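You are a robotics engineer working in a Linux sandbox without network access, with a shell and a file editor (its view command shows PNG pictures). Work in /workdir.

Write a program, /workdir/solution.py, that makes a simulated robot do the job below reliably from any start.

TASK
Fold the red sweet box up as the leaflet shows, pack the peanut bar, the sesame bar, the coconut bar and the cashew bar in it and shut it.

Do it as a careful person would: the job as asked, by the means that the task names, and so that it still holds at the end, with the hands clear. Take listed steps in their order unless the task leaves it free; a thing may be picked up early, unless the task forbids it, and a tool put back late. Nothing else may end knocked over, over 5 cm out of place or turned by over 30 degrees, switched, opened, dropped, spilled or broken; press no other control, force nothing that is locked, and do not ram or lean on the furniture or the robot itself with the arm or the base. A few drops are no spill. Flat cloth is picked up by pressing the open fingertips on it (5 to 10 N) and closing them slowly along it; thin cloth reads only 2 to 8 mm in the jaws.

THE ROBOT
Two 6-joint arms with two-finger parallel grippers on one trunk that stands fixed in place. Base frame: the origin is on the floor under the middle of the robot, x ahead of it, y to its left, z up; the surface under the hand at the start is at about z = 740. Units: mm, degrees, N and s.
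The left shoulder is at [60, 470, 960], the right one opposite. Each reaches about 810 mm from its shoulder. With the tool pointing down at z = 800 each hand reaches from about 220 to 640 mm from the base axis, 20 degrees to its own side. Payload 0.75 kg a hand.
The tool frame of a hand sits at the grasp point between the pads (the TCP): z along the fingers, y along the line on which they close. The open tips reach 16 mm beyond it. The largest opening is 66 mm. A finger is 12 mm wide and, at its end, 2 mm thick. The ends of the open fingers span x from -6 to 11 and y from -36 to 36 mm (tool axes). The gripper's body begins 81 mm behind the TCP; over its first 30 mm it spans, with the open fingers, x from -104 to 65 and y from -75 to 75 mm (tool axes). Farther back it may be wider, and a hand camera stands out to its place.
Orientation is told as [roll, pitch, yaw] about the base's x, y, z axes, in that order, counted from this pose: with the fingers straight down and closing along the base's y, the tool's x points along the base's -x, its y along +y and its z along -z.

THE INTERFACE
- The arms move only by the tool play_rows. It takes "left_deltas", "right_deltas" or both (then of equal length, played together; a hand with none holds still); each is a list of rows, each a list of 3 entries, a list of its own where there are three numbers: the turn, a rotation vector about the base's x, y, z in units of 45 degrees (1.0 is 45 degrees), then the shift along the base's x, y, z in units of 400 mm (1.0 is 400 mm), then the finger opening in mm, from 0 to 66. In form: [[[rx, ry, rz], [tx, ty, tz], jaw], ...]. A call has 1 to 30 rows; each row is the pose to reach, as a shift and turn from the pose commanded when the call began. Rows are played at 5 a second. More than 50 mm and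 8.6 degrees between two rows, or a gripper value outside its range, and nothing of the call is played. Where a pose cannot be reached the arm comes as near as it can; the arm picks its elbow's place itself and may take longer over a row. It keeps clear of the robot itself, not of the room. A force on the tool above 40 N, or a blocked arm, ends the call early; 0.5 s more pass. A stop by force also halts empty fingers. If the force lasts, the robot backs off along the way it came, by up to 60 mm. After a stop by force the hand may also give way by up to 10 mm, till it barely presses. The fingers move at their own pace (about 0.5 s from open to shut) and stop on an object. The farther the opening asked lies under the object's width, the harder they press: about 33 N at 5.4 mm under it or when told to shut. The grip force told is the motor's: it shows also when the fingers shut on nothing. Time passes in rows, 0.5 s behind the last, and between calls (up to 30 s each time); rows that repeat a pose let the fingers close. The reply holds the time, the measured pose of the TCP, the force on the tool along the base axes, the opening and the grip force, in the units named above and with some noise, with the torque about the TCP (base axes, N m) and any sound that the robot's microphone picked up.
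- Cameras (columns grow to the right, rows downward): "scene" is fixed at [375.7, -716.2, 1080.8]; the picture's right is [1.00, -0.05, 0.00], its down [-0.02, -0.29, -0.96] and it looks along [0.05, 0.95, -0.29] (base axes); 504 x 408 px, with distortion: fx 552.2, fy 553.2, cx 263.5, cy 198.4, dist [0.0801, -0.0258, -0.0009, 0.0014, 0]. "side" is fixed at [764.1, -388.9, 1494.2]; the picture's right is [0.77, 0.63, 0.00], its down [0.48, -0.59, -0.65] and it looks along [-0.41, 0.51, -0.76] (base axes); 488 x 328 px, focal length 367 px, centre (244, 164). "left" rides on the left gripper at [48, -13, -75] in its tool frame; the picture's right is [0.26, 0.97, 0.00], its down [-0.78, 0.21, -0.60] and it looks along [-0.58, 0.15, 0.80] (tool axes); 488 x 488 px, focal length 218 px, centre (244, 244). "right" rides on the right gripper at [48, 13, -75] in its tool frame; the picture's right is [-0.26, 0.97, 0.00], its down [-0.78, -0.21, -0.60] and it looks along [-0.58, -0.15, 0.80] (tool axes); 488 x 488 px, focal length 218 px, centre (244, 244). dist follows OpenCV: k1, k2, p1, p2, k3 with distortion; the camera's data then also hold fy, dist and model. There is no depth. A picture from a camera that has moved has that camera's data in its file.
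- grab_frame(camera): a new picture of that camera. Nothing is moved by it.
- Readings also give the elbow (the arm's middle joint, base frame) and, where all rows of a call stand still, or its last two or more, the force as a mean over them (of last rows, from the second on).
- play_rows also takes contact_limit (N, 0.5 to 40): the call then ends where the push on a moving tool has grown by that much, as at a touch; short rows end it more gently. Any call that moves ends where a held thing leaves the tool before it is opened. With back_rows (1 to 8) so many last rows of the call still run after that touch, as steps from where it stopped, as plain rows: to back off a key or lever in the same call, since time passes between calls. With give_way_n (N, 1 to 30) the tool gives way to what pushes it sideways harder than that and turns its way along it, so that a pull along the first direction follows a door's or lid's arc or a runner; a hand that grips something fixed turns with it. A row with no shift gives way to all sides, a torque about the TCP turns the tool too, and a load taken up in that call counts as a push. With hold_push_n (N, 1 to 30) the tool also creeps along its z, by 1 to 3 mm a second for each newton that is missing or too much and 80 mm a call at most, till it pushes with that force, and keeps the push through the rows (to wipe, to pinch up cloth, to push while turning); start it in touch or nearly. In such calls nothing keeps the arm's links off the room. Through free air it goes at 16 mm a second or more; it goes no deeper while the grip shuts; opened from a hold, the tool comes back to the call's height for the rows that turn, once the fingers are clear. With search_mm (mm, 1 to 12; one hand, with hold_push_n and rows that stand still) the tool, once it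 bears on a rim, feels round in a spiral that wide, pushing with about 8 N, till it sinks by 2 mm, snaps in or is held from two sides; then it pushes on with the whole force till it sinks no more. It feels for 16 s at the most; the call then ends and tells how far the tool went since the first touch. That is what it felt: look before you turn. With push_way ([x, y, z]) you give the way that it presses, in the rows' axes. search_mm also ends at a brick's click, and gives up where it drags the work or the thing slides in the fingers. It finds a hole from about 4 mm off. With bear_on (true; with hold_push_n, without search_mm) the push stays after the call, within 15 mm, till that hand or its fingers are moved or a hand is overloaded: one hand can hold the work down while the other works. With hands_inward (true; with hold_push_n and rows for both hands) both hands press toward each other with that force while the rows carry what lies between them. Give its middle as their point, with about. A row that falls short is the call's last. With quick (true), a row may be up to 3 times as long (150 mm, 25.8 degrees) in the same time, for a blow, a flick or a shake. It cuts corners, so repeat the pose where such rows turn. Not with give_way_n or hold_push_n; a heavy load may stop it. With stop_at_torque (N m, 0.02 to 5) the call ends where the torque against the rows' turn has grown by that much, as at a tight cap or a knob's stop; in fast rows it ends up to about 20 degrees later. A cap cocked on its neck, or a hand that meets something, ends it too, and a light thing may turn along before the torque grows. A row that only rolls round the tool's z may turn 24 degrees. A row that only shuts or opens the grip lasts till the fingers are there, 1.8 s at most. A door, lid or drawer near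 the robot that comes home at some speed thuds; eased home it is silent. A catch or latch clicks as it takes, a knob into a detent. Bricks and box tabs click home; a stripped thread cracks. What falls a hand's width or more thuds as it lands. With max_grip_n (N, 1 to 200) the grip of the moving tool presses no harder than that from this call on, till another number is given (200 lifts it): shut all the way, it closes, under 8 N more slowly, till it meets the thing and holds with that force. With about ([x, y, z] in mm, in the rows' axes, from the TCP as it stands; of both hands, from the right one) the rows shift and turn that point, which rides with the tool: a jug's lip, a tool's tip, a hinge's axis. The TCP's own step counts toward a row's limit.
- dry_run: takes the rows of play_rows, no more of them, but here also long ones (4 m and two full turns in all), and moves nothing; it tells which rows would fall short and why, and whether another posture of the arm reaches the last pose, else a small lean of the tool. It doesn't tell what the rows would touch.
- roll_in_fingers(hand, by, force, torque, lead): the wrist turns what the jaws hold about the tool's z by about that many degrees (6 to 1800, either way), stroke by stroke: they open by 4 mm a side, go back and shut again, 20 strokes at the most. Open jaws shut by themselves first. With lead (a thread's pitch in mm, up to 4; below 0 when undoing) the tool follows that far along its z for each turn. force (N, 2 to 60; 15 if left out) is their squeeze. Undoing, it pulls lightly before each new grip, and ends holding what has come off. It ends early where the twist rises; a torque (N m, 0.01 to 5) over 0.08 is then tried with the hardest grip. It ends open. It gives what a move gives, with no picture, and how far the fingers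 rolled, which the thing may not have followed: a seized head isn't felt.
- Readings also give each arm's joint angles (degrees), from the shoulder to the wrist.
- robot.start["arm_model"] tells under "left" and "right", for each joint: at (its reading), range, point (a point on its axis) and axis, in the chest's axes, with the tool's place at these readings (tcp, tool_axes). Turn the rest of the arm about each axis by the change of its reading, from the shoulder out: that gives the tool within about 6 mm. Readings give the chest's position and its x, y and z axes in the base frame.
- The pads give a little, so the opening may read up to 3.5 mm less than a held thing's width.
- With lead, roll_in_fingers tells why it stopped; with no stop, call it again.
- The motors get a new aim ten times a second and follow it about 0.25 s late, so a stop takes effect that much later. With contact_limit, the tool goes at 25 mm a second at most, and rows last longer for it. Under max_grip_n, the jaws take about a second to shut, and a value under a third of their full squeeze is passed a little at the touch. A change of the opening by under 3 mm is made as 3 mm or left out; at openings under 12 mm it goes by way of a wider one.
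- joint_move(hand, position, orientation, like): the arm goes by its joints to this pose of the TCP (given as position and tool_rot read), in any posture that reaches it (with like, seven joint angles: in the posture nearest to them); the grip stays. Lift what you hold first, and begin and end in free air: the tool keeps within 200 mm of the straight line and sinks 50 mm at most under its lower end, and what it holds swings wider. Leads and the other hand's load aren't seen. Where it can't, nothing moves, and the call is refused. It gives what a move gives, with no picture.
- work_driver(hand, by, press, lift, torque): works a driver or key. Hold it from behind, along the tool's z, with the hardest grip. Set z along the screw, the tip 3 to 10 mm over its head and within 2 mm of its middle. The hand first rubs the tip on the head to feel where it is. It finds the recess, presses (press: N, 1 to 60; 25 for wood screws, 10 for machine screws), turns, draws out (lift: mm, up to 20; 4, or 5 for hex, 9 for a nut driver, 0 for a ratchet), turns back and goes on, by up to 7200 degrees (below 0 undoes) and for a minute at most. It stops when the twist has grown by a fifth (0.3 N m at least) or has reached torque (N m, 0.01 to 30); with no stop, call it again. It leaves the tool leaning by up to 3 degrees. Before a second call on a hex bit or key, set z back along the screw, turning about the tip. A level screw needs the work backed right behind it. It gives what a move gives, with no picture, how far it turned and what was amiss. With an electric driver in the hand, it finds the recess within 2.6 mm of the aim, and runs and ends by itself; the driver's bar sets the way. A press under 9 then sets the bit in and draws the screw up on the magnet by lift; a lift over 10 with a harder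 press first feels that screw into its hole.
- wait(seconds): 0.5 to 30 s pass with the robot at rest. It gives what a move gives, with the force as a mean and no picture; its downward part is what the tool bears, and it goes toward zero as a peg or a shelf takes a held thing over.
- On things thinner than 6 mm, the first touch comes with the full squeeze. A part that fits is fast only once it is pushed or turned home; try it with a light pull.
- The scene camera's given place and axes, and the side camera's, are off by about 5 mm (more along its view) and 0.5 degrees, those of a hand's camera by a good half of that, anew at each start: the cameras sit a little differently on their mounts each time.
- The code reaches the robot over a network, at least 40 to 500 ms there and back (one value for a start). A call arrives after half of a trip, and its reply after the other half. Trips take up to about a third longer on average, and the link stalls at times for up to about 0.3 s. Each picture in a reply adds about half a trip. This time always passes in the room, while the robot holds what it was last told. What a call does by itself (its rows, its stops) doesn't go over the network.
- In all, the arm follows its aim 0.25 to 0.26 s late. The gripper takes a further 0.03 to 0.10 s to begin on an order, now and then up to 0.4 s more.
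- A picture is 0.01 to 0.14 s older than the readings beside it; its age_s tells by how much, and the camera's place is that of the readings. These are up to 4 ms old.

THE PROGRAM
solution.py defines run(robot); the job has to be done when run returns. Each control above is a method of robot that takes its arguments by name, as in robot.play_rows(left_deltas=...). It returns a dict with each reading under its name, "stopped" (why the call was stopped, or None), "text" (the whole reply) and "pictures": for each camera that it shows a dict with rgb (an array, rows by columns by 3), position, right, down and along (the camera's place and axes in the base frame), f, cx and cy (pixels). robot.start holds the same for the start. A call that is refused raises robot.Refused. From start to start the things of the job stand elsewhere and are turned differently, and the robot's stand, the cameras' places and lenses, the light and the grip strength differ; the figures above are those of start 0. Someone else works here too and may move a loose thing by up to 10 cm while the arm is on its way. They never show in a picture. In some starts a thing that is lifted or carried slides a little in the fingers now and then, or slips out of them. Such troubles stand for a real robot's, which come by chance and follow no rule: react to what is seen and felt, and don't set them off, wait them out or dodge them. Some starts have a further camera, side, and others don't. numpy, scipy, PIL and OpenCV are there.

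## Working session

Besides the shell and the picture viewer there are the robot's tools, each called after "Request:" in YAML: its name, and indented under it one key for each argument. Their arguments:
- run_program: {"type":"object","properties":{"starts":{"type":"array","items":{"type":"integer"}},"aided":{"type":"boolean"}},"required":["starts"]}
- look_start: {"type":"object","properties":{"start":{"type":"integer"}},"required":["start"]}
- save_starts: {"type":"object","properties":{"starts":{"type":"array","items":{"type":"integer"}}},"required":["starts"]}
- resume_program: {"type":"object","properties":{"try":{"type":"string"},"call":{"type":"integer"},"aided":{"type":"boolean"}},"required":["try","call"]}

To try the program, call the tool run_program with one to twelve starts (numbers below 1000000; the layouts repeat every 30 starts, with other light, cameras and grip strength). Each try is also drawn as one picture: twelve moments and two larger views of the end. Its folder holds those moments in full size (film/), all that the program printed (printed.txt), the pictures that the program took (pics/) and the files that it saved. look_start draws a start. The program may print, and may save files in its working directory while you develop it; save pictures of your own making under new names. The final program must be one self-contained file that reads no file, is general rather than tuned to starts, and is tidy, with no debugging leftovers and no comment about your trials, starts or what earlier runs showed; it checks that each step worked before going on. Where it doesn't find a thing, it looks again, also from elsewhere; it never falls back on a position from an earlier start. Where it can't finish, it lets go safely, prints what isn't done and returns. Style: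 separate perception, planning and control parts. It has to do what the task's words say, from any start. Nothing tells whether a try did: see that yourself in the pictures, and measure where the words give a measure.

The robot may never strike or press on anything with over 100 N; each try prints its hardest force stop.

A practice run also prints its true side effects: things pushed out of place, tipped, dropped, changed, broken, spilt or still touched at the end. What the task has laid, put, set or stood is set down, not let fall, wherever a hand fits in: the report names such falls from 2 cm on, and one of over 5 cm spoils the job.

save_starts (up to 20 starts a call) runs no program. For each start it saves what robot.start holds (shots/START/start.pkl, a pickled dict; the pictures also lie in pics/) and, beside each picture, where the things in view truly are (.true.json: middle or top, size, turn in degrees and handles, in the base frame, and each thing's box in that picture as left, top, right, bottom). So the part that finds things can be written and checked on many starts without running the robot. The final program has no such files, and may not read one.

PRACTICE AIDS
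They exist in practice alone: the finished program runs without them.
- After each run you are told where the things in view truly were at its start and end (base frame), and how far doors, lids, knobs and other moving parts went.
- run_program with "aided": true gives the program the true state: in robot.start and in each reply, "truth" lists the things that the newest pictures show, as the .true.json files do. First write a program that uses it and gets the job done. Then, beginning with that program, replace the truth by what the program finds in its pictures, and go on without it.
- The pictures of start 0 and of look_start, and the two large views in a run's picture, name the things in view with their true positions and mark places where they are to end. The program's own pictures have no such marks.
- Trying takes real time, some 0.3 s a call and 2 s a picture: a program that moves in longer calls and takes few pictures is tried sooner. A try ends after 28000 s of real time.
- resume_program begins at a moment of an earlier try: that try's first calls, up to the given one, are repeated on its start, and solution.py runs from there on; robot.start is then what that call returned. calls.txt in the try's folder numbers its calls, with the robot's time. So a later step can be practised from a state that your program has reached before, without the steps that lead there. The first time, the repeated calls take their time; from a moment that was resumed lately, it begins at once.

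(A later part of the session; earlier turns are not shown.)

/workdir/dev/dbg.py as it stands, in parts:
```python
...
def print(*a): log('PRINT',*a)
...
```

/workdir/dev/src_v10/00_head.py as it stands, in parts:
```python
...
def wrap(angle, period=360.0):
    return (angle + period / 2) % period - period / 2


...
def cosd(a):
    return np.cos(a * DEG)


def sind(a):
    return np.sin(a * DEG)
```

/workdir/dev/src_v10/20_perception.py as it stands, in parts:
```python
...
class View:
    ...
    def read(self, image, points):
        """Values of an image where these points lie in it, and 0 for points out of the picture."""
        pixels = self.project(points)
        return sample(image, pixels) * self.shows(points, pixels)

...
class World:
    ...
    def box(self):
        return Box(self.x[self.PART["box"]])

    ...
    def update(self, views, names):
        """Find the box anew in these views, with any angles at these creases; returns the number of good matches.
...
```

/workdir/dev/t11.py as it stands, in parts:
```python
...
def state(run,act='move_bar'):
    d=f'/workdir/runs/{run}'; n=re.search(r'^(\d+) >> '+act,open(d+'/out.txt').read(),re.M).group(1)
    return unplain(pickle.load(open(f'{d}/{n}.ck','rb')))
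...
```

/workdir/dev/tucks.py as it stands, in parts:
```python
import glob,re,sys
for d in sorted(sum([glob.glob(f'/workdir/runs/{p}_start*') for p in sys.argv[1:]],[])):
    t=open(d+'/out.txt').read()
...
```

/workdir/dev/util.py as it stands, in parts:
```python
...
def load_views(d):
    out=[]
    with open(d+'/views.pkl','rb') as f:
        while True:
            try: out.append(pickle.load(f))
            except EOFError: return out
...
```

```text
truly, at the start (base frame, mm): red sweet box middle [370.0, 122.0, 741.0], turned -96.0 degrees; peanut bar middle [363.0, 367.0, 748.0], turned 115.0 degrees; red sweet box inside top [371.0, 122.0, 743.0], turned -96.0 degrees; sesame bar middle [544.0, 317.0, 748.0], turned 98.0 degrees; coconut bar middle [533.0, -137.0, 748.0], turned -133.0 degrees; cashew bar middle [328.0, -146.0, 748.0], turned 170.0 degrees; red sweet box right side middle [358.0, 1.0, 741.0], turned to 0.0 degrees (shut 90.0, open 0.0); red sweet box right front ear middle [273.0, 9.0, 741.0], turned to -0.0 degrees (shut 90.0, open 0.0); red sweet box right back ear middle [440.0, -7.0, 741.0], turned to 0.0 degrees (shut 90.0, open 0.0); red sweet box right lid wing middle [522.0, -5.0, 741.0], turned to 0.0 degrees (shut 90.0, open 0.0); red sweet box front wall middle [287.0, 131.0, 741.0], turned to -0.0 degrees (shut 90.0, open 0.0); red sweet box back wall middle [453.0, 114.0, 741.0], turned to -0.0 degrees (shut 90.0, open 0.0); red sweet box left side middle [382.0, 244.0, 741.0], turned to 0.0 degrees (shut 90.0, open 0.0); red sweet box wall top middle [263.0, 133.0, 741.0], turned to -0.0 degrees (shut 90.0, open 0.0); red sweet box left front ear middle [297.0, 252.0, 741.0], turned to -0.0 degrees (shut 90.0, open 0.0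); red sweet box inner wall middle [240.0, 135.0, 741.0], turned to 0.0 degrees (shut 90.0, open 0.0)
truly, at the end (base frame, mm): red sweet box middle [337.0, -1.0, 741.0], turned -10.0 degrees; peanut bar middle [276.0, 12.0, 751.0], turned 81.0 degrees; red sweet box inside top [338.0, 1.0, 743.0], turned -10.0 degrees; sesame bar middle [313.0, 7.0, 751.0], turned 78.0 degrees; coconut bar middle [403.0, -13.0, 751.0], turned -99.0 degrees; cashew bar middle [359.0, 0.0, 751.0], turned -100.0 degrees; red sweet box wall top middle [328.0, -60.0, 783.0], turned to 87.8 degrees (shut 90.0, open 0.0); red sweet box front wall middle [327.0, -63.0, 762.0], turned to 89.2 degrees (shut 90.0, open 0.0); red sweet box back wall middle [348.0, 62.0, 762.0], turned to 86.9 degrees (shut 90.0, open 0.0); red sweet box left back ear middle [270.0, 71.0, 762.0], turned to 89.3 degrees (shut 90.0, open 0.0); red sweet box inner wall middle [328.0, -56.0, 763.0], turned to 91.2 degrees (shut 90.0, open 0.0); red sweet box right front ear middle [403.0, -72.0, 762.0], turned to 89.5 degrees (shut 90.0, open 0.0); red sweet box lid flap middle [329.0, -51.0, 765.0], turned to 85.7 degrees (shut 90.0, open 0.0); red sweet box left front ear middle [253.0, -47.0, 762.0], turned to 89.5 degrees (shut 90.0, open 0.0); red sweet box right back ear middle [425.0, 45.0, 762.0], turned to 89.3 degrees (shut 90.0, open 0.0); red sweet box lid middle [339.0, 6.0, 782.0], turned to 93.7 degrees (shut 90.0, open 0.0)
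truly, parts that move: red sweet box right side turns from 90 (shut) to 0 (open) degrees: 0 at the start, 0 to 145.7 on the way, 89.3 at the end; red sweet box right front ear turns from 90 (shut) to 0 (open) degrees: -0 at the start, -27 to 135.7 on the way, 89.5 at the end; red sweet box right back ear turns from 90 (shut) to 0 (open) degrees: 0 at the start, -27 to 135.2 on the way, 89.3 at the end; red sweet box right lid wing turns from 90 (shut) to 0 (open) degrees: 0 at the start, 0 to 164.2 on the way, 90.5 at the end; red sweet box front wall turns from 90 (shut) to 0 (open) degrees: -0 at the start, -0.1 to 90.8 on the way, 89.2 at the end; red sweet box back wall turns from 90 (shut) to 0 (open) degrees: -0 at the start, -0.2 to 90.7 on the way, 86.9 at the end; red sweet box left side turns from 90 (shut) to 0 (open) degrees: 0 at the start, 0 to 152.1 on the way, 89.3 at the end; red sweet box wall top turns from 90 (shut) to 0 (open) degrees: -0 at the start, -0 to 93.9 on the way, 87.8 at the end
Trouble in raise_side: stopped in row 3 (left hand): the force on the tool passed its limit at 42 N (the readings are from after the stop); the commanded pose is now the measured one
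Trouble in fold_wing: stopped in row 13 (right hand): the force on the tool passed its limit at 41 N (the readings are from after the stop); the commanded pose is now the measured one
The box is folded, packed and shut.

start 112: the program ran to its end; ended at 1494 s after 736 calls; force stops 0; side effects: none; picture: runs/069_start112/film.png
truly, at the start (base frame, mm): red sweet box middle [367.0, -60.0, 741.0], turned -74.0 degrees; peanut bar middle [573.0, 139.0, 748.0], turned 95.0 degrees; red sweet box inside top [368.0, -60.0, 743.0], turned -74.0 degrees; sesame bar middle [425.0, 207.0, 748.0], turned -116.0 degrees; coconut bar middle [319.0, -379.0, 748.0], turned 85.0 degrees; cashew bar middle [394.0, -279.0, 748.0], turned -164.0 degrees; red sweet box right front ear middle [320.0, -201.0, 741.0], turned to -0.0 degrees (shut 90.0, open 0.0); red sweet box right side middle [401.0, -177.0, 741.0], turned to 0.0 degrees (shut 90.0, open 0.0); red sweet box right back ear middle [480.0, -154.0, 741.0], turned to 0.0 degrees (shut 90.0, open 0.0); red sweet box front wall middle [287.0, -84.0, 741.0], turned to -0.0 degrees (shut 90.0, open 0.0); red sweet box wall top middle [264.0, -91.0, 741.0], turned to -0.0 degrees (shut 90.0, open 0.0); red sweet box inner wall middle [242.0, -97.0, 741.0], turned to 0.0 degrees (shut 90.0, open 0.0); red sweet box left front ear middle [251.0, 33.0, 741.0], turned to -0.0 degrees (shut 90.0, open 0.0); red sweet box left side middle [332.0, 57.0, 741.0], turned to 0.0 degrees (shut 90.0, open 0.0); red sweet box right lid wing middle [556.0, -121.0, 741.0], turned to 0.0 degrees (shut 90.0, open 0.0); red sweet box back wall middle [447.0, -37.0, 741.0], turned to -0.0 degrees (shut 90.0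, open 0.0)
truly, at the end (base frame, mm): red sweet box middle [344.0, 4.0, 741.0], turned -173.0 degrees; peanut bar middle [415.0, 6.0, 751.0], turned 91.0 degrees; red sweet box inside top [345.0, 2.0, 743.0], turned -173.0 degrees; sesame bar middle [369.0, 7.0, 751.0], turned -84.0 degrees; coconut bar middle [272.0, -3.0, 751.0], turned 90.0 degrees; cashew bar middle [323.0, -5.0, 751.0], turned -84.0 degrees; red sweet box wall top middle [337.0, 63.0, 783.0], turned to 89.3 degrees (shut 90.0, open 0.0); white dumpling middle [320.0, 362.0, 759.0], turned -51.0 degrees; red sweet box front wall middle [337.0, 66.0, 762.0], turned to 89.2 degrees (shut 90.0, open 0.0); red sweet box back wall middle [352.0, -59.0, 762.0], turned to 88.3 degrees (shut 90.0, open 0.0); white dumpling middle [378.0, 364.0, 759.0], turned 52.0 degrees; red sweet box inner wall middle [338.0, 59.0, 763.0], turned to 89.7 degrees (shut 90.0, open 0.0); red sweet box lid flap middle [338.0, 55.0, 764.0], turned to 86.9 degrees (shut 90.0, open 0.0); red sweet box right back ear middle [273.0, -64.0, 762.0], turned to 89.4 degrees (shut 90.0, open 0.0); red sweet box left front ear middle [413.0, 71.0, 762.0], turned to 89.5 degrees (shut 90.0, open 0.0); red sweet box right front ear middle [262.0, 54.0, 762.0], turned to 89.5 degrees (shut 90.0, open 0.0)
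truly, parts that move: red sweet box right front ear turns from 90 (shut) to 0 (open) degrees: -0 at the start, -22.8 to 136.4 on the way, 89.5 at the end; red sweet box right side turns from 90 (shut) to 0 (open) degrees: 0 at the start, 0 to 144.1 on the way, 89.1 at the end; red sweet box right back ear turns from 90 (shut) to 0 (open) degrees: 0 at the start, -22.8 to 136 on the way, 89.4 at the end; red sweet box front wall turns from 90 (shut) to 0 (open) degrees: -0 at the start, -0.1 to 90.7 on the way, 89.2 at the end; red sweet box wall top turns from 90 (shut) to 0 (open) degrees: -0 at the start, -0 to 93.7 on the way, 89.3 at the end; red sweet box inner wall turns from 90 (shut) to 0 (open) degrees: 0 at the start, 0 to 128.7 on the way, 89.7 at the end; red sweet box left front ear turns from 90 (shut) to 0 (open) degrees: -0 at the start, -27.3 to 136 on the way, 89.5 at the end; red sweet box left side turns from 90 (shut) to 0 (open) degrees: 0 at the start, 0 to 145.8 on the way, 89.2 at the end
The box is folded, packed and shut.

start 113: the program ran to its end; ended at 1400 s after 740 calls; force stops 1, the hardest at 42 N; side effects: none; picture: runs/069_start113/film.png
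truly, at the start (base frame, mm): red sweet box middle [305.0, 6.0, 741.0], turned -121.0 degrees; peanut bar middle [573.0, 299.0, 748.0], turned 36.0 degrees; red sweet box inside top [306.0, 5.0, 743.0], turned -121.0 degrees; sesame bar middle [274.0, 286.0, 748.0], turned 118.0 degrees; coconut bar middle [321.0, -261.0, 748.0], turned -129.0 degrees; cashew bar middle [513.0, -170.0, 751.0], turned -12.0 degrees; red sweet box right back ear middle [312.0, -141.0, 741.0], turned to 0.0 degrees (shut 90.0, open 0.0); red sweet box right lid wing middle [387.0, -175.0, 742.0], turned to 0.0 degrees (shut 90.0, open 0.0); red sweet box left front ear middle [296.0, 155.0, 741.0], turned to -0.0 degrees (shut 90.0, open 0.0); red sweet box right side middle [241.0, -98.0, 741.0], turned to 0.0 degrees (shut 90.0, open 0.0); red sweet box left side middle [368.0, 111.0, 741.0], turned to -0.0 degrees (shut 90.0, open 0.0); red sweet box back wall middle [376.0, -37.0, 741.0], turned to 0.0 degrees (shut 90.0, open 0.0); red sweet box lid middle [443.0, -78.0, 742.0], turned to 0.0 degrees (shut 90.0, open 0.0); red sweet box front wall middle [234.0, 50.0, 741.0], turned to -0.0 degrees (shut 90.0, open 0.0); red sweet box wall top middle [213.0, 62.0, 741.0], turned to 0.0 degrees (shut 90.0, open 0.0); red sweet box inner wall middle [193.0, 74.0, 741.0], turned to 0.0 degrees (shut 90.0, open 0.0)
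truly, at the end (base frame, mm): red sweet box middle [338.0, -2.0, 741.0], turned -6.0 degrees; peanut bar middle [271.0, 2.0, 751.0], turned 86.0 degrees; red sweet box inside top [338.0, -1.0, 743.0], turned -6.0 degrees; sesame bar middle [312.0, 3.0, 751.0], turned 83.0 degrees; coconut bar middle [412.0, -7.0, 751.0], turned 87.0 degrees; cashew bar middle [360.0, 0.0, 751.0], turned 85.0 degrees; red sweet box wall top middle [332.0, -62.0, 783.0], turned to 88.3 degrees (shut 90.0, open 0.0); red sweet box front wall middle [332.0, -65.0, 762.0], turned to 89.2 degrees (shut 90.0, open 0.0); red sweet box back wall middle [344.0, 61.0, 762.0], turned to 87.0 degrees (shut 90.0, open 0.0); red sweet box inner wall middle [333.0, -58.0, 763.0], turned to 90.7 degrees (shut 90.0, open 0.0); red sweet box lid flap middle [333.0, -53.0, 764.0], turned to 85.3 degrees (shut 90.0, open 0.0); red sweet box right front ear middle [408.0, -69.0, 762.0], turned to 89.5 degrees (shut 90.0, open 0.0); red sweet box left back ear middle [266.0, 65.0, 762.0], turned to 89.3 degrees (shut 90.0, open 0.0); red sweet box left front ear middle [257.0, -54.0, 762.0], turned to 89.5 degrees (shut 90.0, open 0.0); red sweet box right back ear middle [422.0, 49.0, 762.0], turned to 89.3 degrees (shut 90.0, open 0.0); red sweet box lid middle [339.0, 5.0, 781.0], turned to 94.2 degrees (shut 90.0, open 0.0)
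truly, parts that move: red sweet box right back ear turns from 90 (shut) to 0 (open) degrees: 0 at the start, -27.9 to 135.2 on the way, 89.3 at the end; red sweet box right lid wing turns from 90 (shut) to 0 (open) degrees: 0 at the start, -0.2 to 159.9 on the way, 94 at the end; red sweet box left front ear turns from 90 (shut) to 0 (open) degrees: -0 at the start, -57 to 136 on the way, 89.5 at the end; red sweet box right side turns from 90 (shut) to 0 (open) degrees: 0 at the start, 0 to 146.3 on the way, 89.3 at the end; red sweet box left side turns from 90 (shut) to 0 (open) degrees: -0 at the start, -0 to 153.9 on the way, 89.3 at the end; red sweet box back wall turns from 90 (shut) to 0 (open) degrees: 0 at the start, -0.3 to 90.7 on the way, 87 at the end; red sweet box lid turns from 90 (shut) to 0 (open) degrees: 0 at the start, 0 to 94.2 on the way, 94.2 at the end; red sweet box front wall turns from 90 (shut) to 0 (open) degrees: -0 at the start, -0.1 to 90.7 on the way, 89.2 at the end
Trouble in raise_side: stopped in row 3 (left hand): the force on the tool passed its limit at 42 N (the readings are from after the stop); the commanded pose is now the measured one
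The box is folded, packed and shut.

start 114: the program ran to its end; ended at 1425 s after 700 calls; force stops 0; side effects: none; picture: runs/069_start114/film.png
truly, at the start (base frame, mm): red sweet box middle [308.0, 132.0, 742.0], turned -124.0 degrees; peanut bar middle [291.0, 320.0, 750.0], turned 14.0 degrees; red sweet box inside top [309.0, 131.0, 743.0], turned -124.0 degrees; sesame bar middle [498.0, 399.0, 748.0], turned -92.0 degrees; coconut bar middle [528.0, -86.0, 748.0], turned -143.0 degrees; cashew bar middle [359.0, -91.0, 750.0], turned -90.0 degrees; red sweet box right back ear middle [308.0, -15.0, 742.0], turned to 0.0 degrees (shut 90.0, open 0.0); red sweet box left front ear middle [305.0, 281.0, 741.0], turned to -0.0 degrees (shut 90.0, open 0.0); red sweet box right side middle [240.0, 31.0, 742.0], turned to -0.0 degrees (shut 90.0, open 0.0); red sweet box left side middle [376.0, 234.0, 741.0], turned to -0.0 degrees (shut 90.0, open 0.0); red sweet box right lid wing middle [381.0, -52.0, 741.0], turned to -0.0 degrees (shut 90.0, open 0.0); red sweet box back wall middle [377.0, 86.0, 742.0], turned to 0.0 degrees (shut 90.0, open 0.0); yellow dumpling middle [386.0, 562.0, 759.0], turned 123.0 degrees; red sweet box right front ear middle [169.0, 78.0, 742.0], turned to -0.0 degrees (shut 90.0, open 0.0); yellow dumpling middle [443.0, 563.0, 759.0], turned 42.0 degrees; red sweet box left back ear middle [444.0, 187.0, 742.0], turned to 0.0 degrees (shut 90.0, open 0.0)
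truly, at the end (base frame, mm): red sweet box middle [338.0, -3.0, 741.0], turned -7.0 degrees; peanut bar middle [267.0, 7.0, 751.0], turned 84.0 degrees; red sweet box inside top [338.0, -1.0, 743.0], turned -7.0 degrees; sesame bar middle [313.0, 7.0, 751.0], turned -99.0 degrees; coconut bar middle [410.0, 1.0, 751.0], turned -88.0 degrees; cashew bar middle [360.0, 1.0, 751.0], turned -97.0 degrees; red sweet box wall top middle [331.0, -62.0, 783.0], turned to 89.3 degrees (shut 90.0, open 0.0); red sweet box lid flap middle [332.0, -52.0, 789.0], turned to 90.8 degrees (shut 90.0, open 0.0); red sweet box back wall middle [346.0, 61.0, 762.0], turned to 85.7 degrees (shut 90.0, open 0.0); red sweet box front wall middle [331.0, -65.0, 762.0], turned to 89.2 degrees (shut 90.0, open 0.0); red sweet box inner wall middle [332.0, -58.0, 763.0], turned to 89.7 degrees (shut 90.0, open 0.0); red sweet box left back ear middle [267.0, 66.0, 762.0], turned to 89.2 degrees (shut 90.0, open 0.0); red sweet box right front ear middle [407.0, -70.0, 762.0], turned to 89.5 degrees (shut 90.0, open 0.0); red sweet box lid middle [339.0, 7.0, 794.0], turned to 82.9 degrees (shut 90.0, open 0.0); red sweet box left front ear middle [255.0, -53.0, 762.0], turned to 89.5 degrees (shut 90.0, open 0.0); red sweet box right back ear middle [423.0, 47.0, 762.0], turned to 89.2 degrees (shut 90.0, open 0.0)
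truly, parts that move: red sweet box right back ear turns from 90 (shut) to 0 (open) degrees: 0 at the start, -27.7 to 135.2 on the way, 89.2 at the end; red sweet box left front ear turns from 90 (shut) to 0 (open) degrees: -0 at the start, -22.4 to 135.7 on the way, 89.5 at the end; red sweet box right side turns from 90 (shut) to 0 (open) degrees: -0 at the start, -0 to 145.9 on the way, 89.2 at the end; red sweet box left side turns from 90 (shut) to 0 (open) degrees: -0 at the start, -0 to 144 on the way, 89.2 at the end; red sweet box right lid wing turns from 90 (shut) to 0 (open) degrees: -0 at the start, -0.8 to 164.7 on the way, 105 at the end; red sweet box back wall turns from 90 (shut) to 0 (open) degrees: 0 at the start, -0.1 to 90.7 on the way, 85.7 at the end; red sweet box right front ear turns from 90 (shut) to 0 (open) degrees: -0 at the start, -27.7 to 135.8 on the way, 89.5 at the end; red sweet box left back ear turns from 90 (shut) to 0 (open) degrees: 0 at the start, -22.3 to 136.9 on the way, 89.2 at the end
The box is folded, packed and shut.
```

View /workdir/runs/069_start114/film.png

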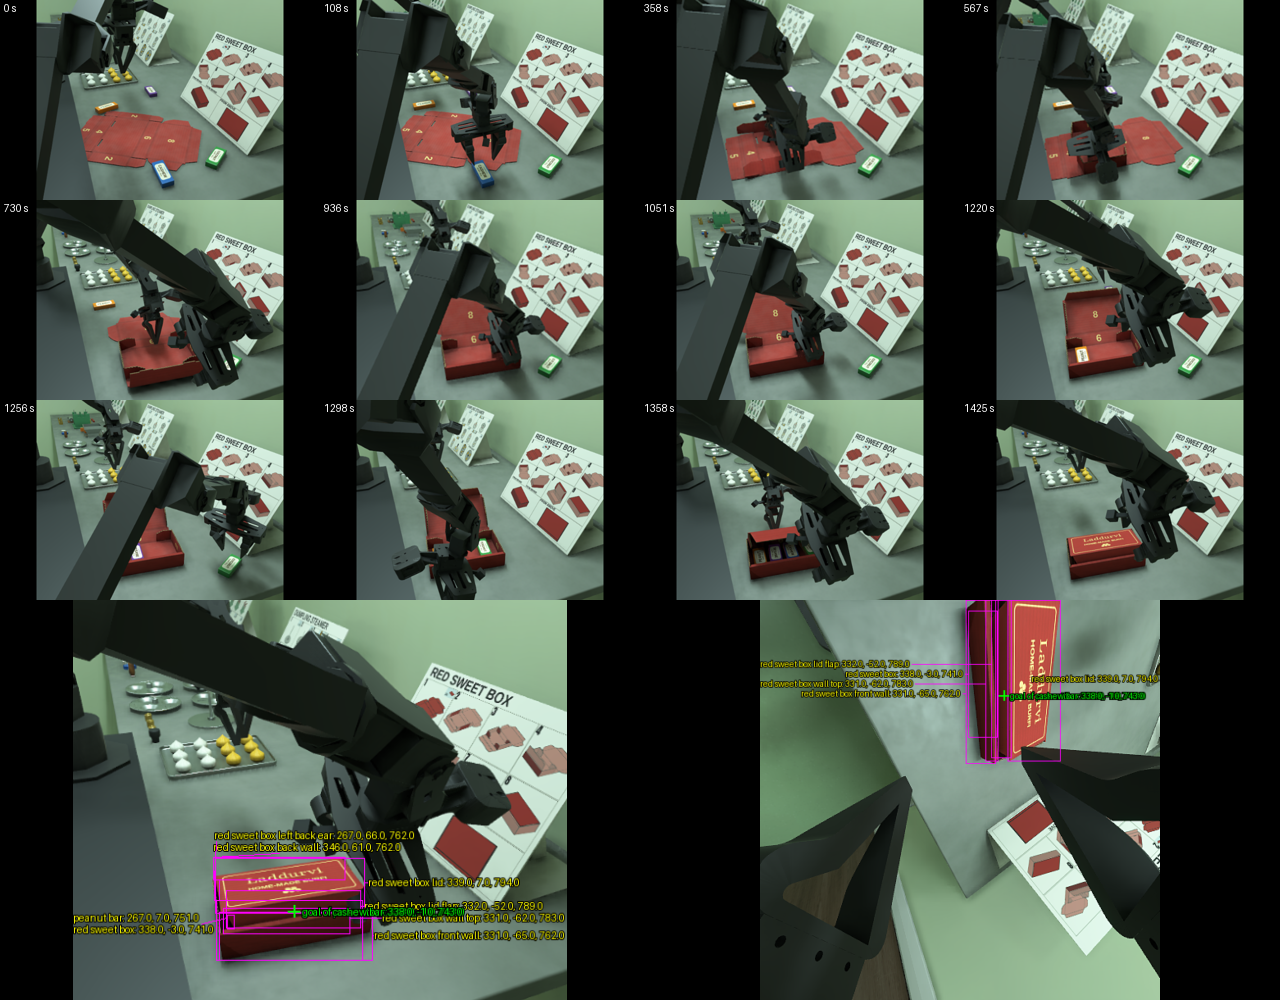

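```bash
cd /workdir; ls runs/069_start114 runs/069_start114/film; ls runs/069_start114/pics | tail -32 | grep png; tail -62 runs/069_start114/calls.txt | cut -c1-160; grep -h "lid turns" -r runs/069_start114/*.txt | head -2; cat dev/see.py
```

```text
runs/069_start114:
calls.txt
film
film.png
pics
printed.txt
solution.py

runs/069_start114/film:
00_0s.png
01_108s.png
02_358s.png
03_567s.png
04_730s.png
05_936s.png
06_1051s.png
07_1220s.png
08_1256s.png
09_1298s.png
10_1358s.png
11_1425s.png
679_left.png
680_scene.png
682_right.png
683_scene.png
692_right.png
694_right.png
695_scene.png
715_right.png
717_right.png
718_scene.png
719_right.png
734_right.png
735_left.png
738_right.png
739_left.png
740_scene.png
639 1324.5 s grab_frame
640 1324.7 s grab_frame
641 1329.1 s play_rows
642 1329.2 s grab_frame
643 1329.5 s grab_frame
644 1331.3 s play_rows
645 1333.8 s play_rows
646 1337.7 s play_rows
647 1339.2 s play_rows
648 1345.0 s play_rows
649 1346.7 s play_rows
650 1351.4 s wait
651 1354.8 s play_rows
652 1355.0 s grab_frame
653 1357.8 s play_rows
654 1357.9 s grab_frame
655 1358.2 s grab_frame
656 1363.1 s play_rows
657 1364.6 s play_rows
658 1366.1 s play_rows
659 1368.5 s play_rows
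660 1369.6 s play_rows
661 1370.7 s play_rows
662 1371.7 s play_rows
663 1373.4 s play_rows
664 1374.5 s play_rows
665 1375.5 s play_rows
666 1377.0 s play_rows
667 1378.7 s play_rows
668 1379.8 s play_rows
669 1380.8 s play_rows
670 1381.9 s play_rows
671 1383.2 s play_rows
672 1384.4 s play_rows
673 1386.5 s play_rows
674 1388.6 s play_rows
675 1388.8 s grab_frame
676 1391.5 s play_rows
677 1391.7 s grab_frame
678 1391.9 s grab_frame
679 1393.7 s grab_frame
680 1396.7 s play_rows
681 1398.2 s play_rows
682 1399.6 s play_rows
683 1401.3 s play_rows
684 1402.6 s play_rows
685 1403.7 s play_rows
686 1404.8 s play_rows
687 1406.2 s play_rows
688 1407.3 s play_rows
689 1408.4 s play_rows
690 1409.4 s play_rows
691 1412.5 s play_rows
692 1414.6 s play_rows
693 1418.3 s play_rows
694 1418.4 s grab_frame
695 1418.7 s grab_frame
696 1421.2 s play_rows
697 1423.8 s play_rows
698 1423.9 s grab_frame
699 1424.2 s grab_frame
700 1424.4 s grab_frame
"""python3 dev/see.py run camera n1,n2.. [scale] [x0,y0,x1,y1] [draw]: montage of the views taken at/after these call numbers"""
exec(open('/workdir/dev/util.py').read())
d=last_run() if sys.argv[1]=='last' else (glob.glob(f'/workdir/runs/{sys.argv[1]}')+glob.glob(f'/workdir/runs/{sys.argv[1]}_*'))[0]
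V=load_views(d); ims=[]; labs=[]; scale=float(sys.argv[4]) if len(sys.argv)>4 else 1
for cam in sys.argv[2].split(','):
    for n in sys.argv[3].split(','):
        r=min((r for r in V if r['name']==cam),key=lambda r:abs(r['n']-int(n))); W,v=revive(r)
        im=draw(W.box,v,scale) if 'draw' in sys.argv else cv2.resize((255*(v.rgb/255.)**0.75).astype(np.uint8),None,fx=scale,fy=scale,interpolation=cv2.INTER_CUBIC)
        if len(sys.argv)>5 and ',' in sys.argv[5]:
            x0,y0,x1,y1=[int(float(a)*scale) for a in sys.argv[5].split(',')]; im=im[y0:y1,x0:x1]
        ims.append(np.ascontiguousarray(im)); labs.append(f"{cam} {r['n']}")
mont(ims,'/workdir/tmp/see.png',min(len(ims),max(1,1500//ims[0].shape[1])),labels=labs)
```

```bash
cd /workdir && ls runs/069_start114/pics | grep -v json | tail -30 | tr '\n' ' '; cat mont.py; grep -n wait runs/069_start114/calls.txt | tail -12; grep -n wait runs/069_start112/calls.txt | tail -12
```

```text
639_right.png 640_scene.png 646_right.png 647_scene.png 655_right.png 657_right.png 658_left.png 659_scene.png 663_right.png 664_scene.png 670_right.png 671_scene.png 676_right.png 678_right.png 679_left.png 680_scene.png 682_right.png 683_scene.png 692_right.png 694_right.png 695_scene.png 715_right.png 717_right.png 718_scene.png 719_right.png 734_right.png 735_left.png 738_right.png 739_left.png 740_scene.png import sys, numpy as np
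from PIL import Image, ImageDraw
def mont(files, out, cols=3, scale=1.0, crop=None, labels=None):
    ims=[]
    for i,f in enumerate(files):
        im=Image.open(f).convert('RGB') if isinstance(f,str) else Image.fromarray(f)
        if crop: im=im.crop(crop)
        if scale!=1: im=im.resize((int(im.width*scale),int(im.height*scale)),Image.LANCZOS)
        d=ImageDraw.Draw(im); d.text((3,3),labels[i] if labels else (f[-28:] if isinstance(f,str) else str(i)),fill=(255,255,0))
        ims.append(im)
    w=max(i.width for i in ims); h=max(i.height for i in ims)
    rows=(len(ims)+cols-1)//cols
    M=Image.new('RGB',(w*cols,h*rows))
    for i,im in enumerate(ims): M.paste(im,((i%cols)*w,(i//cols)*h))
    M.save(out)
if __name__=='__main__':
    mont(sys.argv[4:],sys.argv[1],int(sys.argv[2]),float(sys.argv[3]))
408:408 838.8 s wait
410:410 841.7 s wait
412:412 844.7 s wait
414:414 847.6 s wait
420:420 864.1 s wait
447:447 928.2 s wait
480:480 1003.0 s wait
498:498 1041.9 s wait
511:511 1077.3 s wait
529:529 1116.6 s wait
548:548 1162.1 s wait
650:650 1351.4 s wait
438:438 885.4 s wait
440:440 888.3 s wait
442:442 891.8 s wait
447:447 906.7 s wait
476:476 972.4 s wait
512:512 1051.9 s wait
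529:529 1091.4 s wait
542:542 1127.5 s wait
563:563 1171.3 s wait
581:581 1215.0 s wait
693:693 1422.6 s wait
726:726 1480.2 s wait
```

```bash
cd /workdir/runs/069_start114/pics && python3 /workdir/mont.py /workdir/tmp/m.png 3 1 676_right.png 678_right.png 679_left.png 682_right.png 694_right.png 695_scene.png
```

```text
(no output)
```

View /workdir/tmp/m.png

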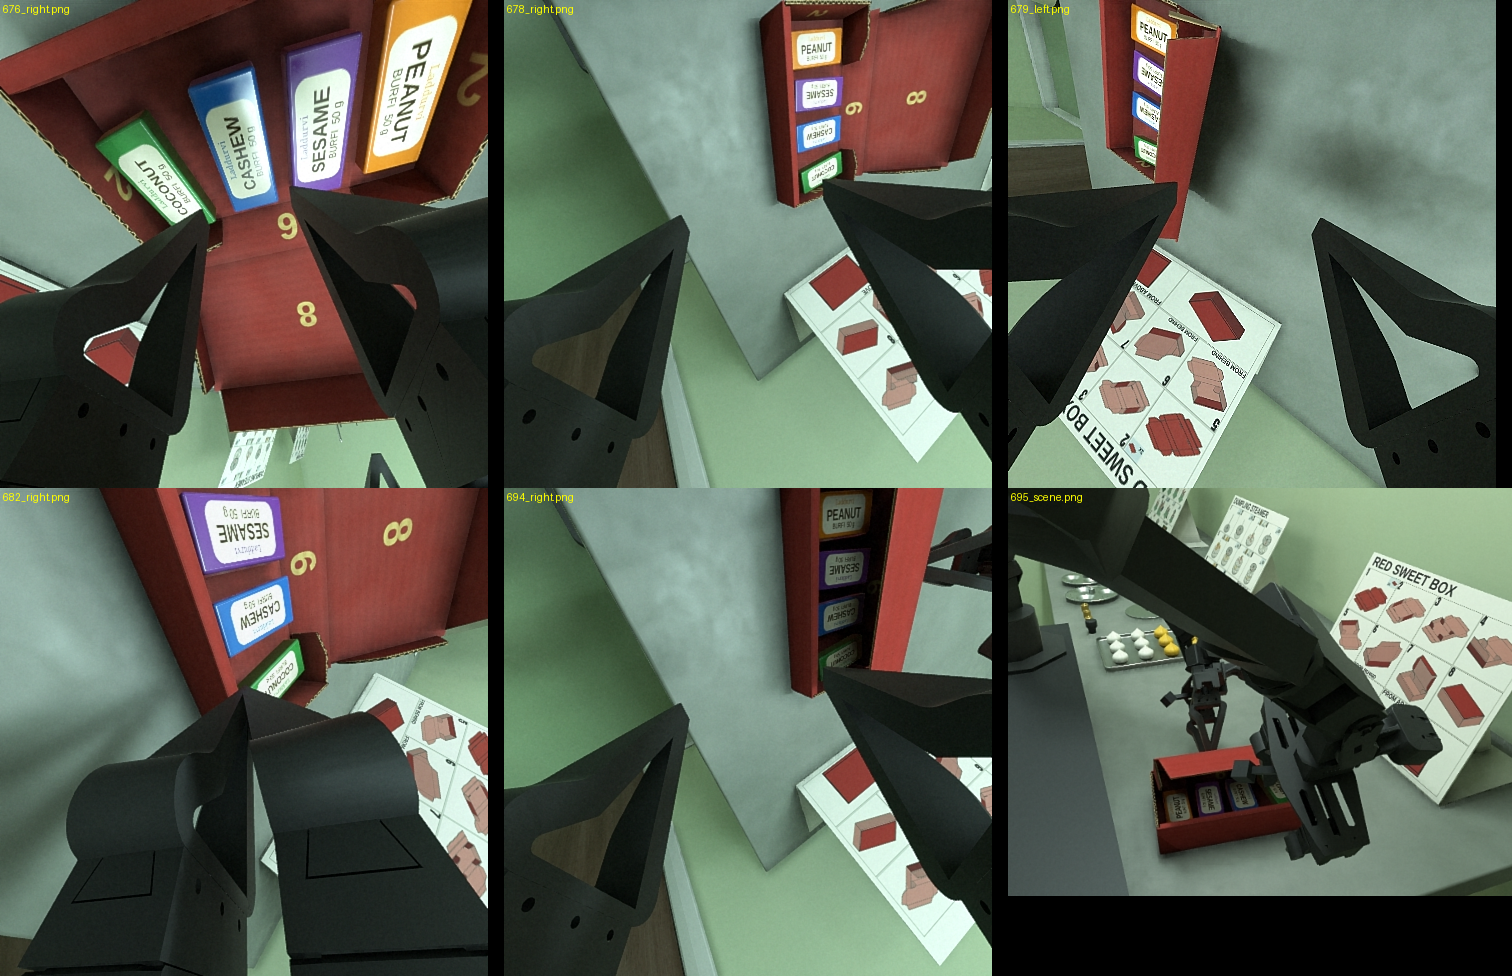

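```bash
cd /workdir/runs/069_start114/pics && ls | grep -v json | tail -48 | head -22 | tr '\n' ' '; python3 /workdir/mont.py /workdir/tmp/m.png 3 1 646_right.png 655_right.png 657_right.png 659_scene.png 670_right.png 676_right.png
```

```text
597_left.png 598_scene.png 600_left.png 601_scene.png 606_left.png 607_scene.png 613_left.png 615_right.png 616_left.png 617_scene.png 619_left.png 620_scene.png 625_left.png 626_scene.png 633_left.png 635_right.png 636_left.png 637_scene.png 639_right.png 640_scene.png 646_right.png 647_scene.png 
```

View /workdir/tmp/m.png

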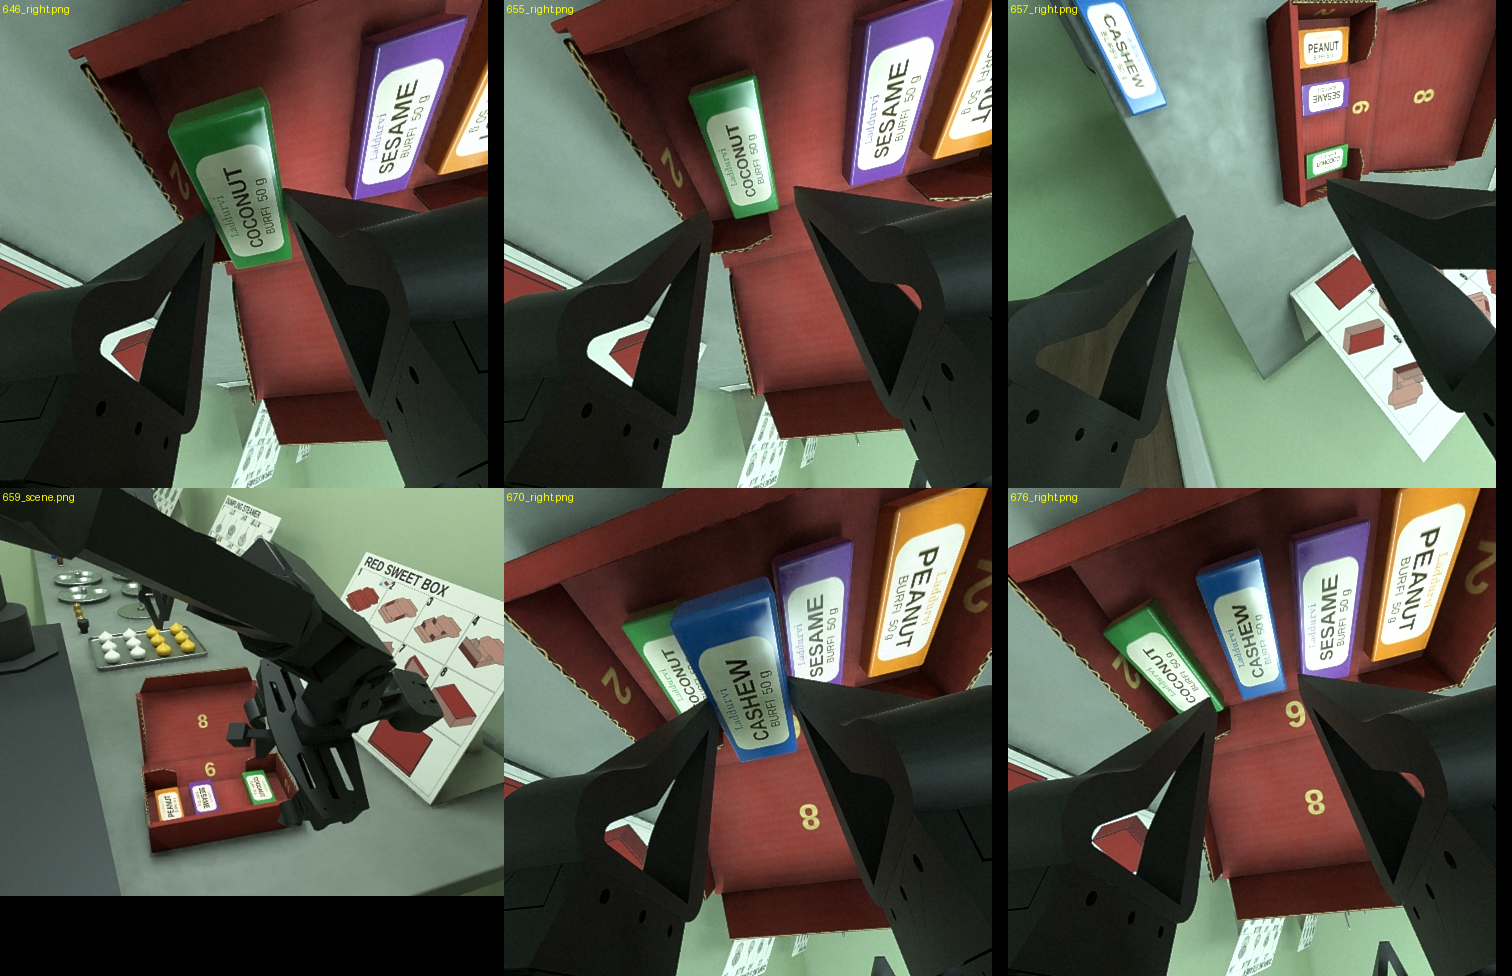

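```bash
cd /workdir && grep -n "def hand_parts" -B14 -A16 src/10_models.py; cat dev/util.py | head -40; cat > dev/pushes.py <<'P'
exec(open('/workdir/dev/util.py').read())
import re
for d in sorted(sum([glob.glob(f'/workdir/runs/{p}_start*') for p in sys.argv[1:]],[])):
    V=load_views(d); t=open(d+'/out.txt').read(); part=t[t.index('pack n='):]
    marks=[(int(n),w) for n,w in re.findall(r'^(\d+) >> (?:move_bar|shut_lid) (\w+)',part,re.M)]
    out={}
    for (n0,w),(n1,_) in zip(marks,marks[1:]):
        last={}; box=None
        for r in V:
            if n1-6<=r['n']<=n1:
                A,b,bars=r['T']; box=b or box; last.update(bars)
        for k,x in last.items():
            c,s=cosd(box[2]),sind(box[2]); dx,dy=x[0]-box[0],x[1]-box[1]; u,v=c*dx+s*dy,-s*dx+c*dy
            if abs(u)<50 and abs(v)<90: out.setdefault(k,[]).append(f'{v:.0f}/{wrap(x[3]-box[2],180):.0f}')
    print(d[-9:],' | '.join(' '.join(v) for k,v in out.items()))
P
python3 dev/pushes.py 063 068
```

```text
192-        self.width = BAR[1] * abs(cosd(roll)) + BAR[2] * abs(sind(roll))
193-
194-    def outline(self, points=BAR_SHELL):
195-        return (points - BAR_MIDDLE) @ self.axes.T + self.p + BAR_MIDDLE
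196-
197-    def off(self, other):
198-        return np.linalg.norm(self.p - other.p) + BAR[0] / 2 * abs(sind(self.yaw - other.yaw))
199-
200-    def facing(self, yaw):
201-        """The same bar, told from the end that is nearer to this direction."""
202-        way = 1 if cosd(self.yaw - yaw) >= 0 else -1
203-        return Bar(*self.p, yaw + wrap(self.yaw - yaw, 180), way * self.pitch, way * self.roll, self.fallen)
204-
205-
206:def hand_parts(jaw):
207-    """Points over the two fingers and the blocks of a hand with this opening, in its tool frame."""
208-    finger = FINGER + vec(0, jaw / 2, 0)
209-    return [finger, finger * vec(1, -1, 1), *BLOCKS]
210-
211-
212-def camera_mount(hand):
213-    """Nominal place and axes (right, down, along as columns) of a hand's camera in its tool frame."""
214-    s = SIGN[hand]
215-    axes = [[s * 0.2555, 0.9668, 0], [-0.7755, s * 0.205, -0.597], [-0.5773, s * 0.1523, 0.8022]]
216-    return vec(48.2, -s * 13.1, -74.4), squared_up(np.transpose(axes))
217-
218-
219-class Chain:
220-    """Kinematics of one arm by its readings, from the robot's own description."""
221-
222-    def __init__(self, model, chest, chest_axes):
import sys,pickle,glob,json,time,os
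sys.path.insert(0,'/workdir')
from mont import mont
for _f in sorted(glob.glob('/workdir/src/[0-8]*.py')): exec(compile(open(_f).read(),_f,'exec'))
np.set_printoptions(precision=2,suppress=True,linewidth=220)
K6=[0,1,3,4,5,6]
def draw(box,v,scale=1,gamma=0.8):
    im=cv2.resize((255*(v.rgb/255.)**gamma).astype(np.uint8),None,fx=scale,fy=scale).copy(); k=RIM[:,0].astype(int)
    n=box.axes[k][:,:,2]; P=np.einsum('nij,nj->ni',box.axes[k][:,:,:2],RIM[:,1:3])+box.origins[k]; P=P+n*CARD*(((v.eye-P)*n).sum(1)>0)[:,None]
    vis=(box.first_hit(v.eye,P-v.eye)[1]>1-2/np.linalg.norm(P-v.eye,axis=1))&((P-v.eye)@v.R[:,2]>20)
    for p in (v.project(P[vis])+.5)*scale-.5: cv2.circle(im,(int(round(p[0])),int(round(p[1]))),max(0,int(scale)-1),(0,255,255),-1)
    return im
def start_views(s):
    d=pickle.load(open(f'/workdir/shots/{s}/start.pkl','rb'))
    ch={h:Chain(d['arm_model'][h],d['chest position'],d['chest axes']) for h in HANDS}
    vs=[View(n,p) for n,p in d['pictures'].items()]
    for v in vs:
        if v.name in HANDS:
            o,a=camera_mount(v.name); R=v.told_R@a.T; v.q=ch[v.name].solve(v.told_eye-R@o,R,ch[v.name].at)[0]; v.gap=66
    T={}
    for f in glob.glob(f'/workdir/shots/{s}/pics/*.true.json'):
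        for t in json.load(open(f))['things']: T[t['name']]=t
    return d,ch,vs,T
def load_views(d):
    out=[]
    with open(d+'/views.pkl','rb') as f:
        while True:
            try: out.append(pickle.load(f))
            except EOFError: return out
def revive(r):
    ch={}
    for h,c in r['chains'].items(): ch[h]=Chain.__new__(Chain); ch[h].__dict__.update(c)
    W=World(ch); W.x=r['x'].copy(); W.cov=r['cov'].copy(); v=View(r['name'],r['pic']); v.q=r['q']; v.gap=r['gap']; W.place(v)
    for h,(q,g) in r['qs'].items(): v.cover(W.parts(h,q,g)[:2 if h==v.name else None])
    return W,v
def last_run(): return sorted(glob.glob('/workdir/runs/*'))[-1]
def load_states(d):
    out=[]
    with open(d+'/states.pkl','rb') as f:
        while True:
3_start46 61/0 61/0 63/0 64/-1 | -62/1 -62/1 -67/5 | 19/1 27/-4 | -21/0
3_start48 63/1 63/1 65/0 65/0 65/0 | -62/1 -62/1 -65/1 -65/1 | 20/0 26/-1 26/-1 | -21/1 -20/0
3_start50 58/0 59/0 64/2 64/2 64/1 | -61/0 -61/0 -61/0 -68/0 | 18/-1 18/-1 27/-1 | -20/-1
3_start51 61/-1 61/0 65/-1 65/-1 | -63/0 -63/0 -68/3 | 20/0 24/-2 | -21/0
3_start53 61/0 61/0 65/-2 65/-2 | -64/0 -64/0 -69/5 | 19/0 24/-4 | -22/0
3_start55 61/-1 62/-1 66/-2 66/-2 | -61/0 -61/0 -67/-1 | 20/-1 30/-1 | -20/0
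3_start56 60/-1 60/-1 62/-1 62/-1 | -62/-1 -62/-1 -68/1 | 17/0 23/-2 | -23/0
3_start57 61/0 61/0 68/7 68/7 | -60/0 -60/0 -66/-2 | 19/0 26/-1 | -20/-1
3_start59 60/-1 60/-1 62/-1 63/-1 | -59/0 -59/0 -68/1 | 18/0 28/-1 | -21/-1
3_start62 60/0 60/0 63/0 64/0 | -61/1 -61/1 -71/-5 | 18/0 30/0 | -21/0
3_start70 59/1 59/1 60/1 60/2 | -59/0 -59/0 -70/-6 | 16/0 24/3 | -22/0
3_start74 63/-1 63/-1 66/1 66/1 | -59/0 -59/0 -65/-4 | 21/-1 25/2 | -19/0
_start100 61/0 66/-1 65/-1 65/-1 | 20/1 20/1 24/3 | -61/0 -66/-3 | -21/0
_start101 -61/0 -65/-2 -65/-2 -65/-2 | -20/0 -20/0 -21/1 | 63/0 72/-2 | 24/0
_start107 61/0 63/0 63/0 63/0 | 21/0 21/0 22/0 | -63/0 -68/-2 | -22/-1
_start130 62/0 70/-3 70/-3 71/-3 | 20/1 20/0 29/7 | -63/-1 -70/-6 | -21/-1
_start131 -59/1 -65/-1 -65/-1 -65/-1 | -18/0 -18/0 -27/4 | 62/0 69/-4 | 22/0
8_start48 -59/0 -61/-1 -61/-1 -61/-1 | -16/0 -16/0 -21/4 | 61/0 67/-3 | 23/0
8_start91 -61/0 -67/-2 -68/-2 -68/-2 | -21/0 -21/0 -27/5 | 62/0 71/-7 | 21/0
8_start96 -60/0 -64/0 -64/0 -64/0 | -17/0 -17/0 -27/3 | 62/1 69/-2 | 21/0
```

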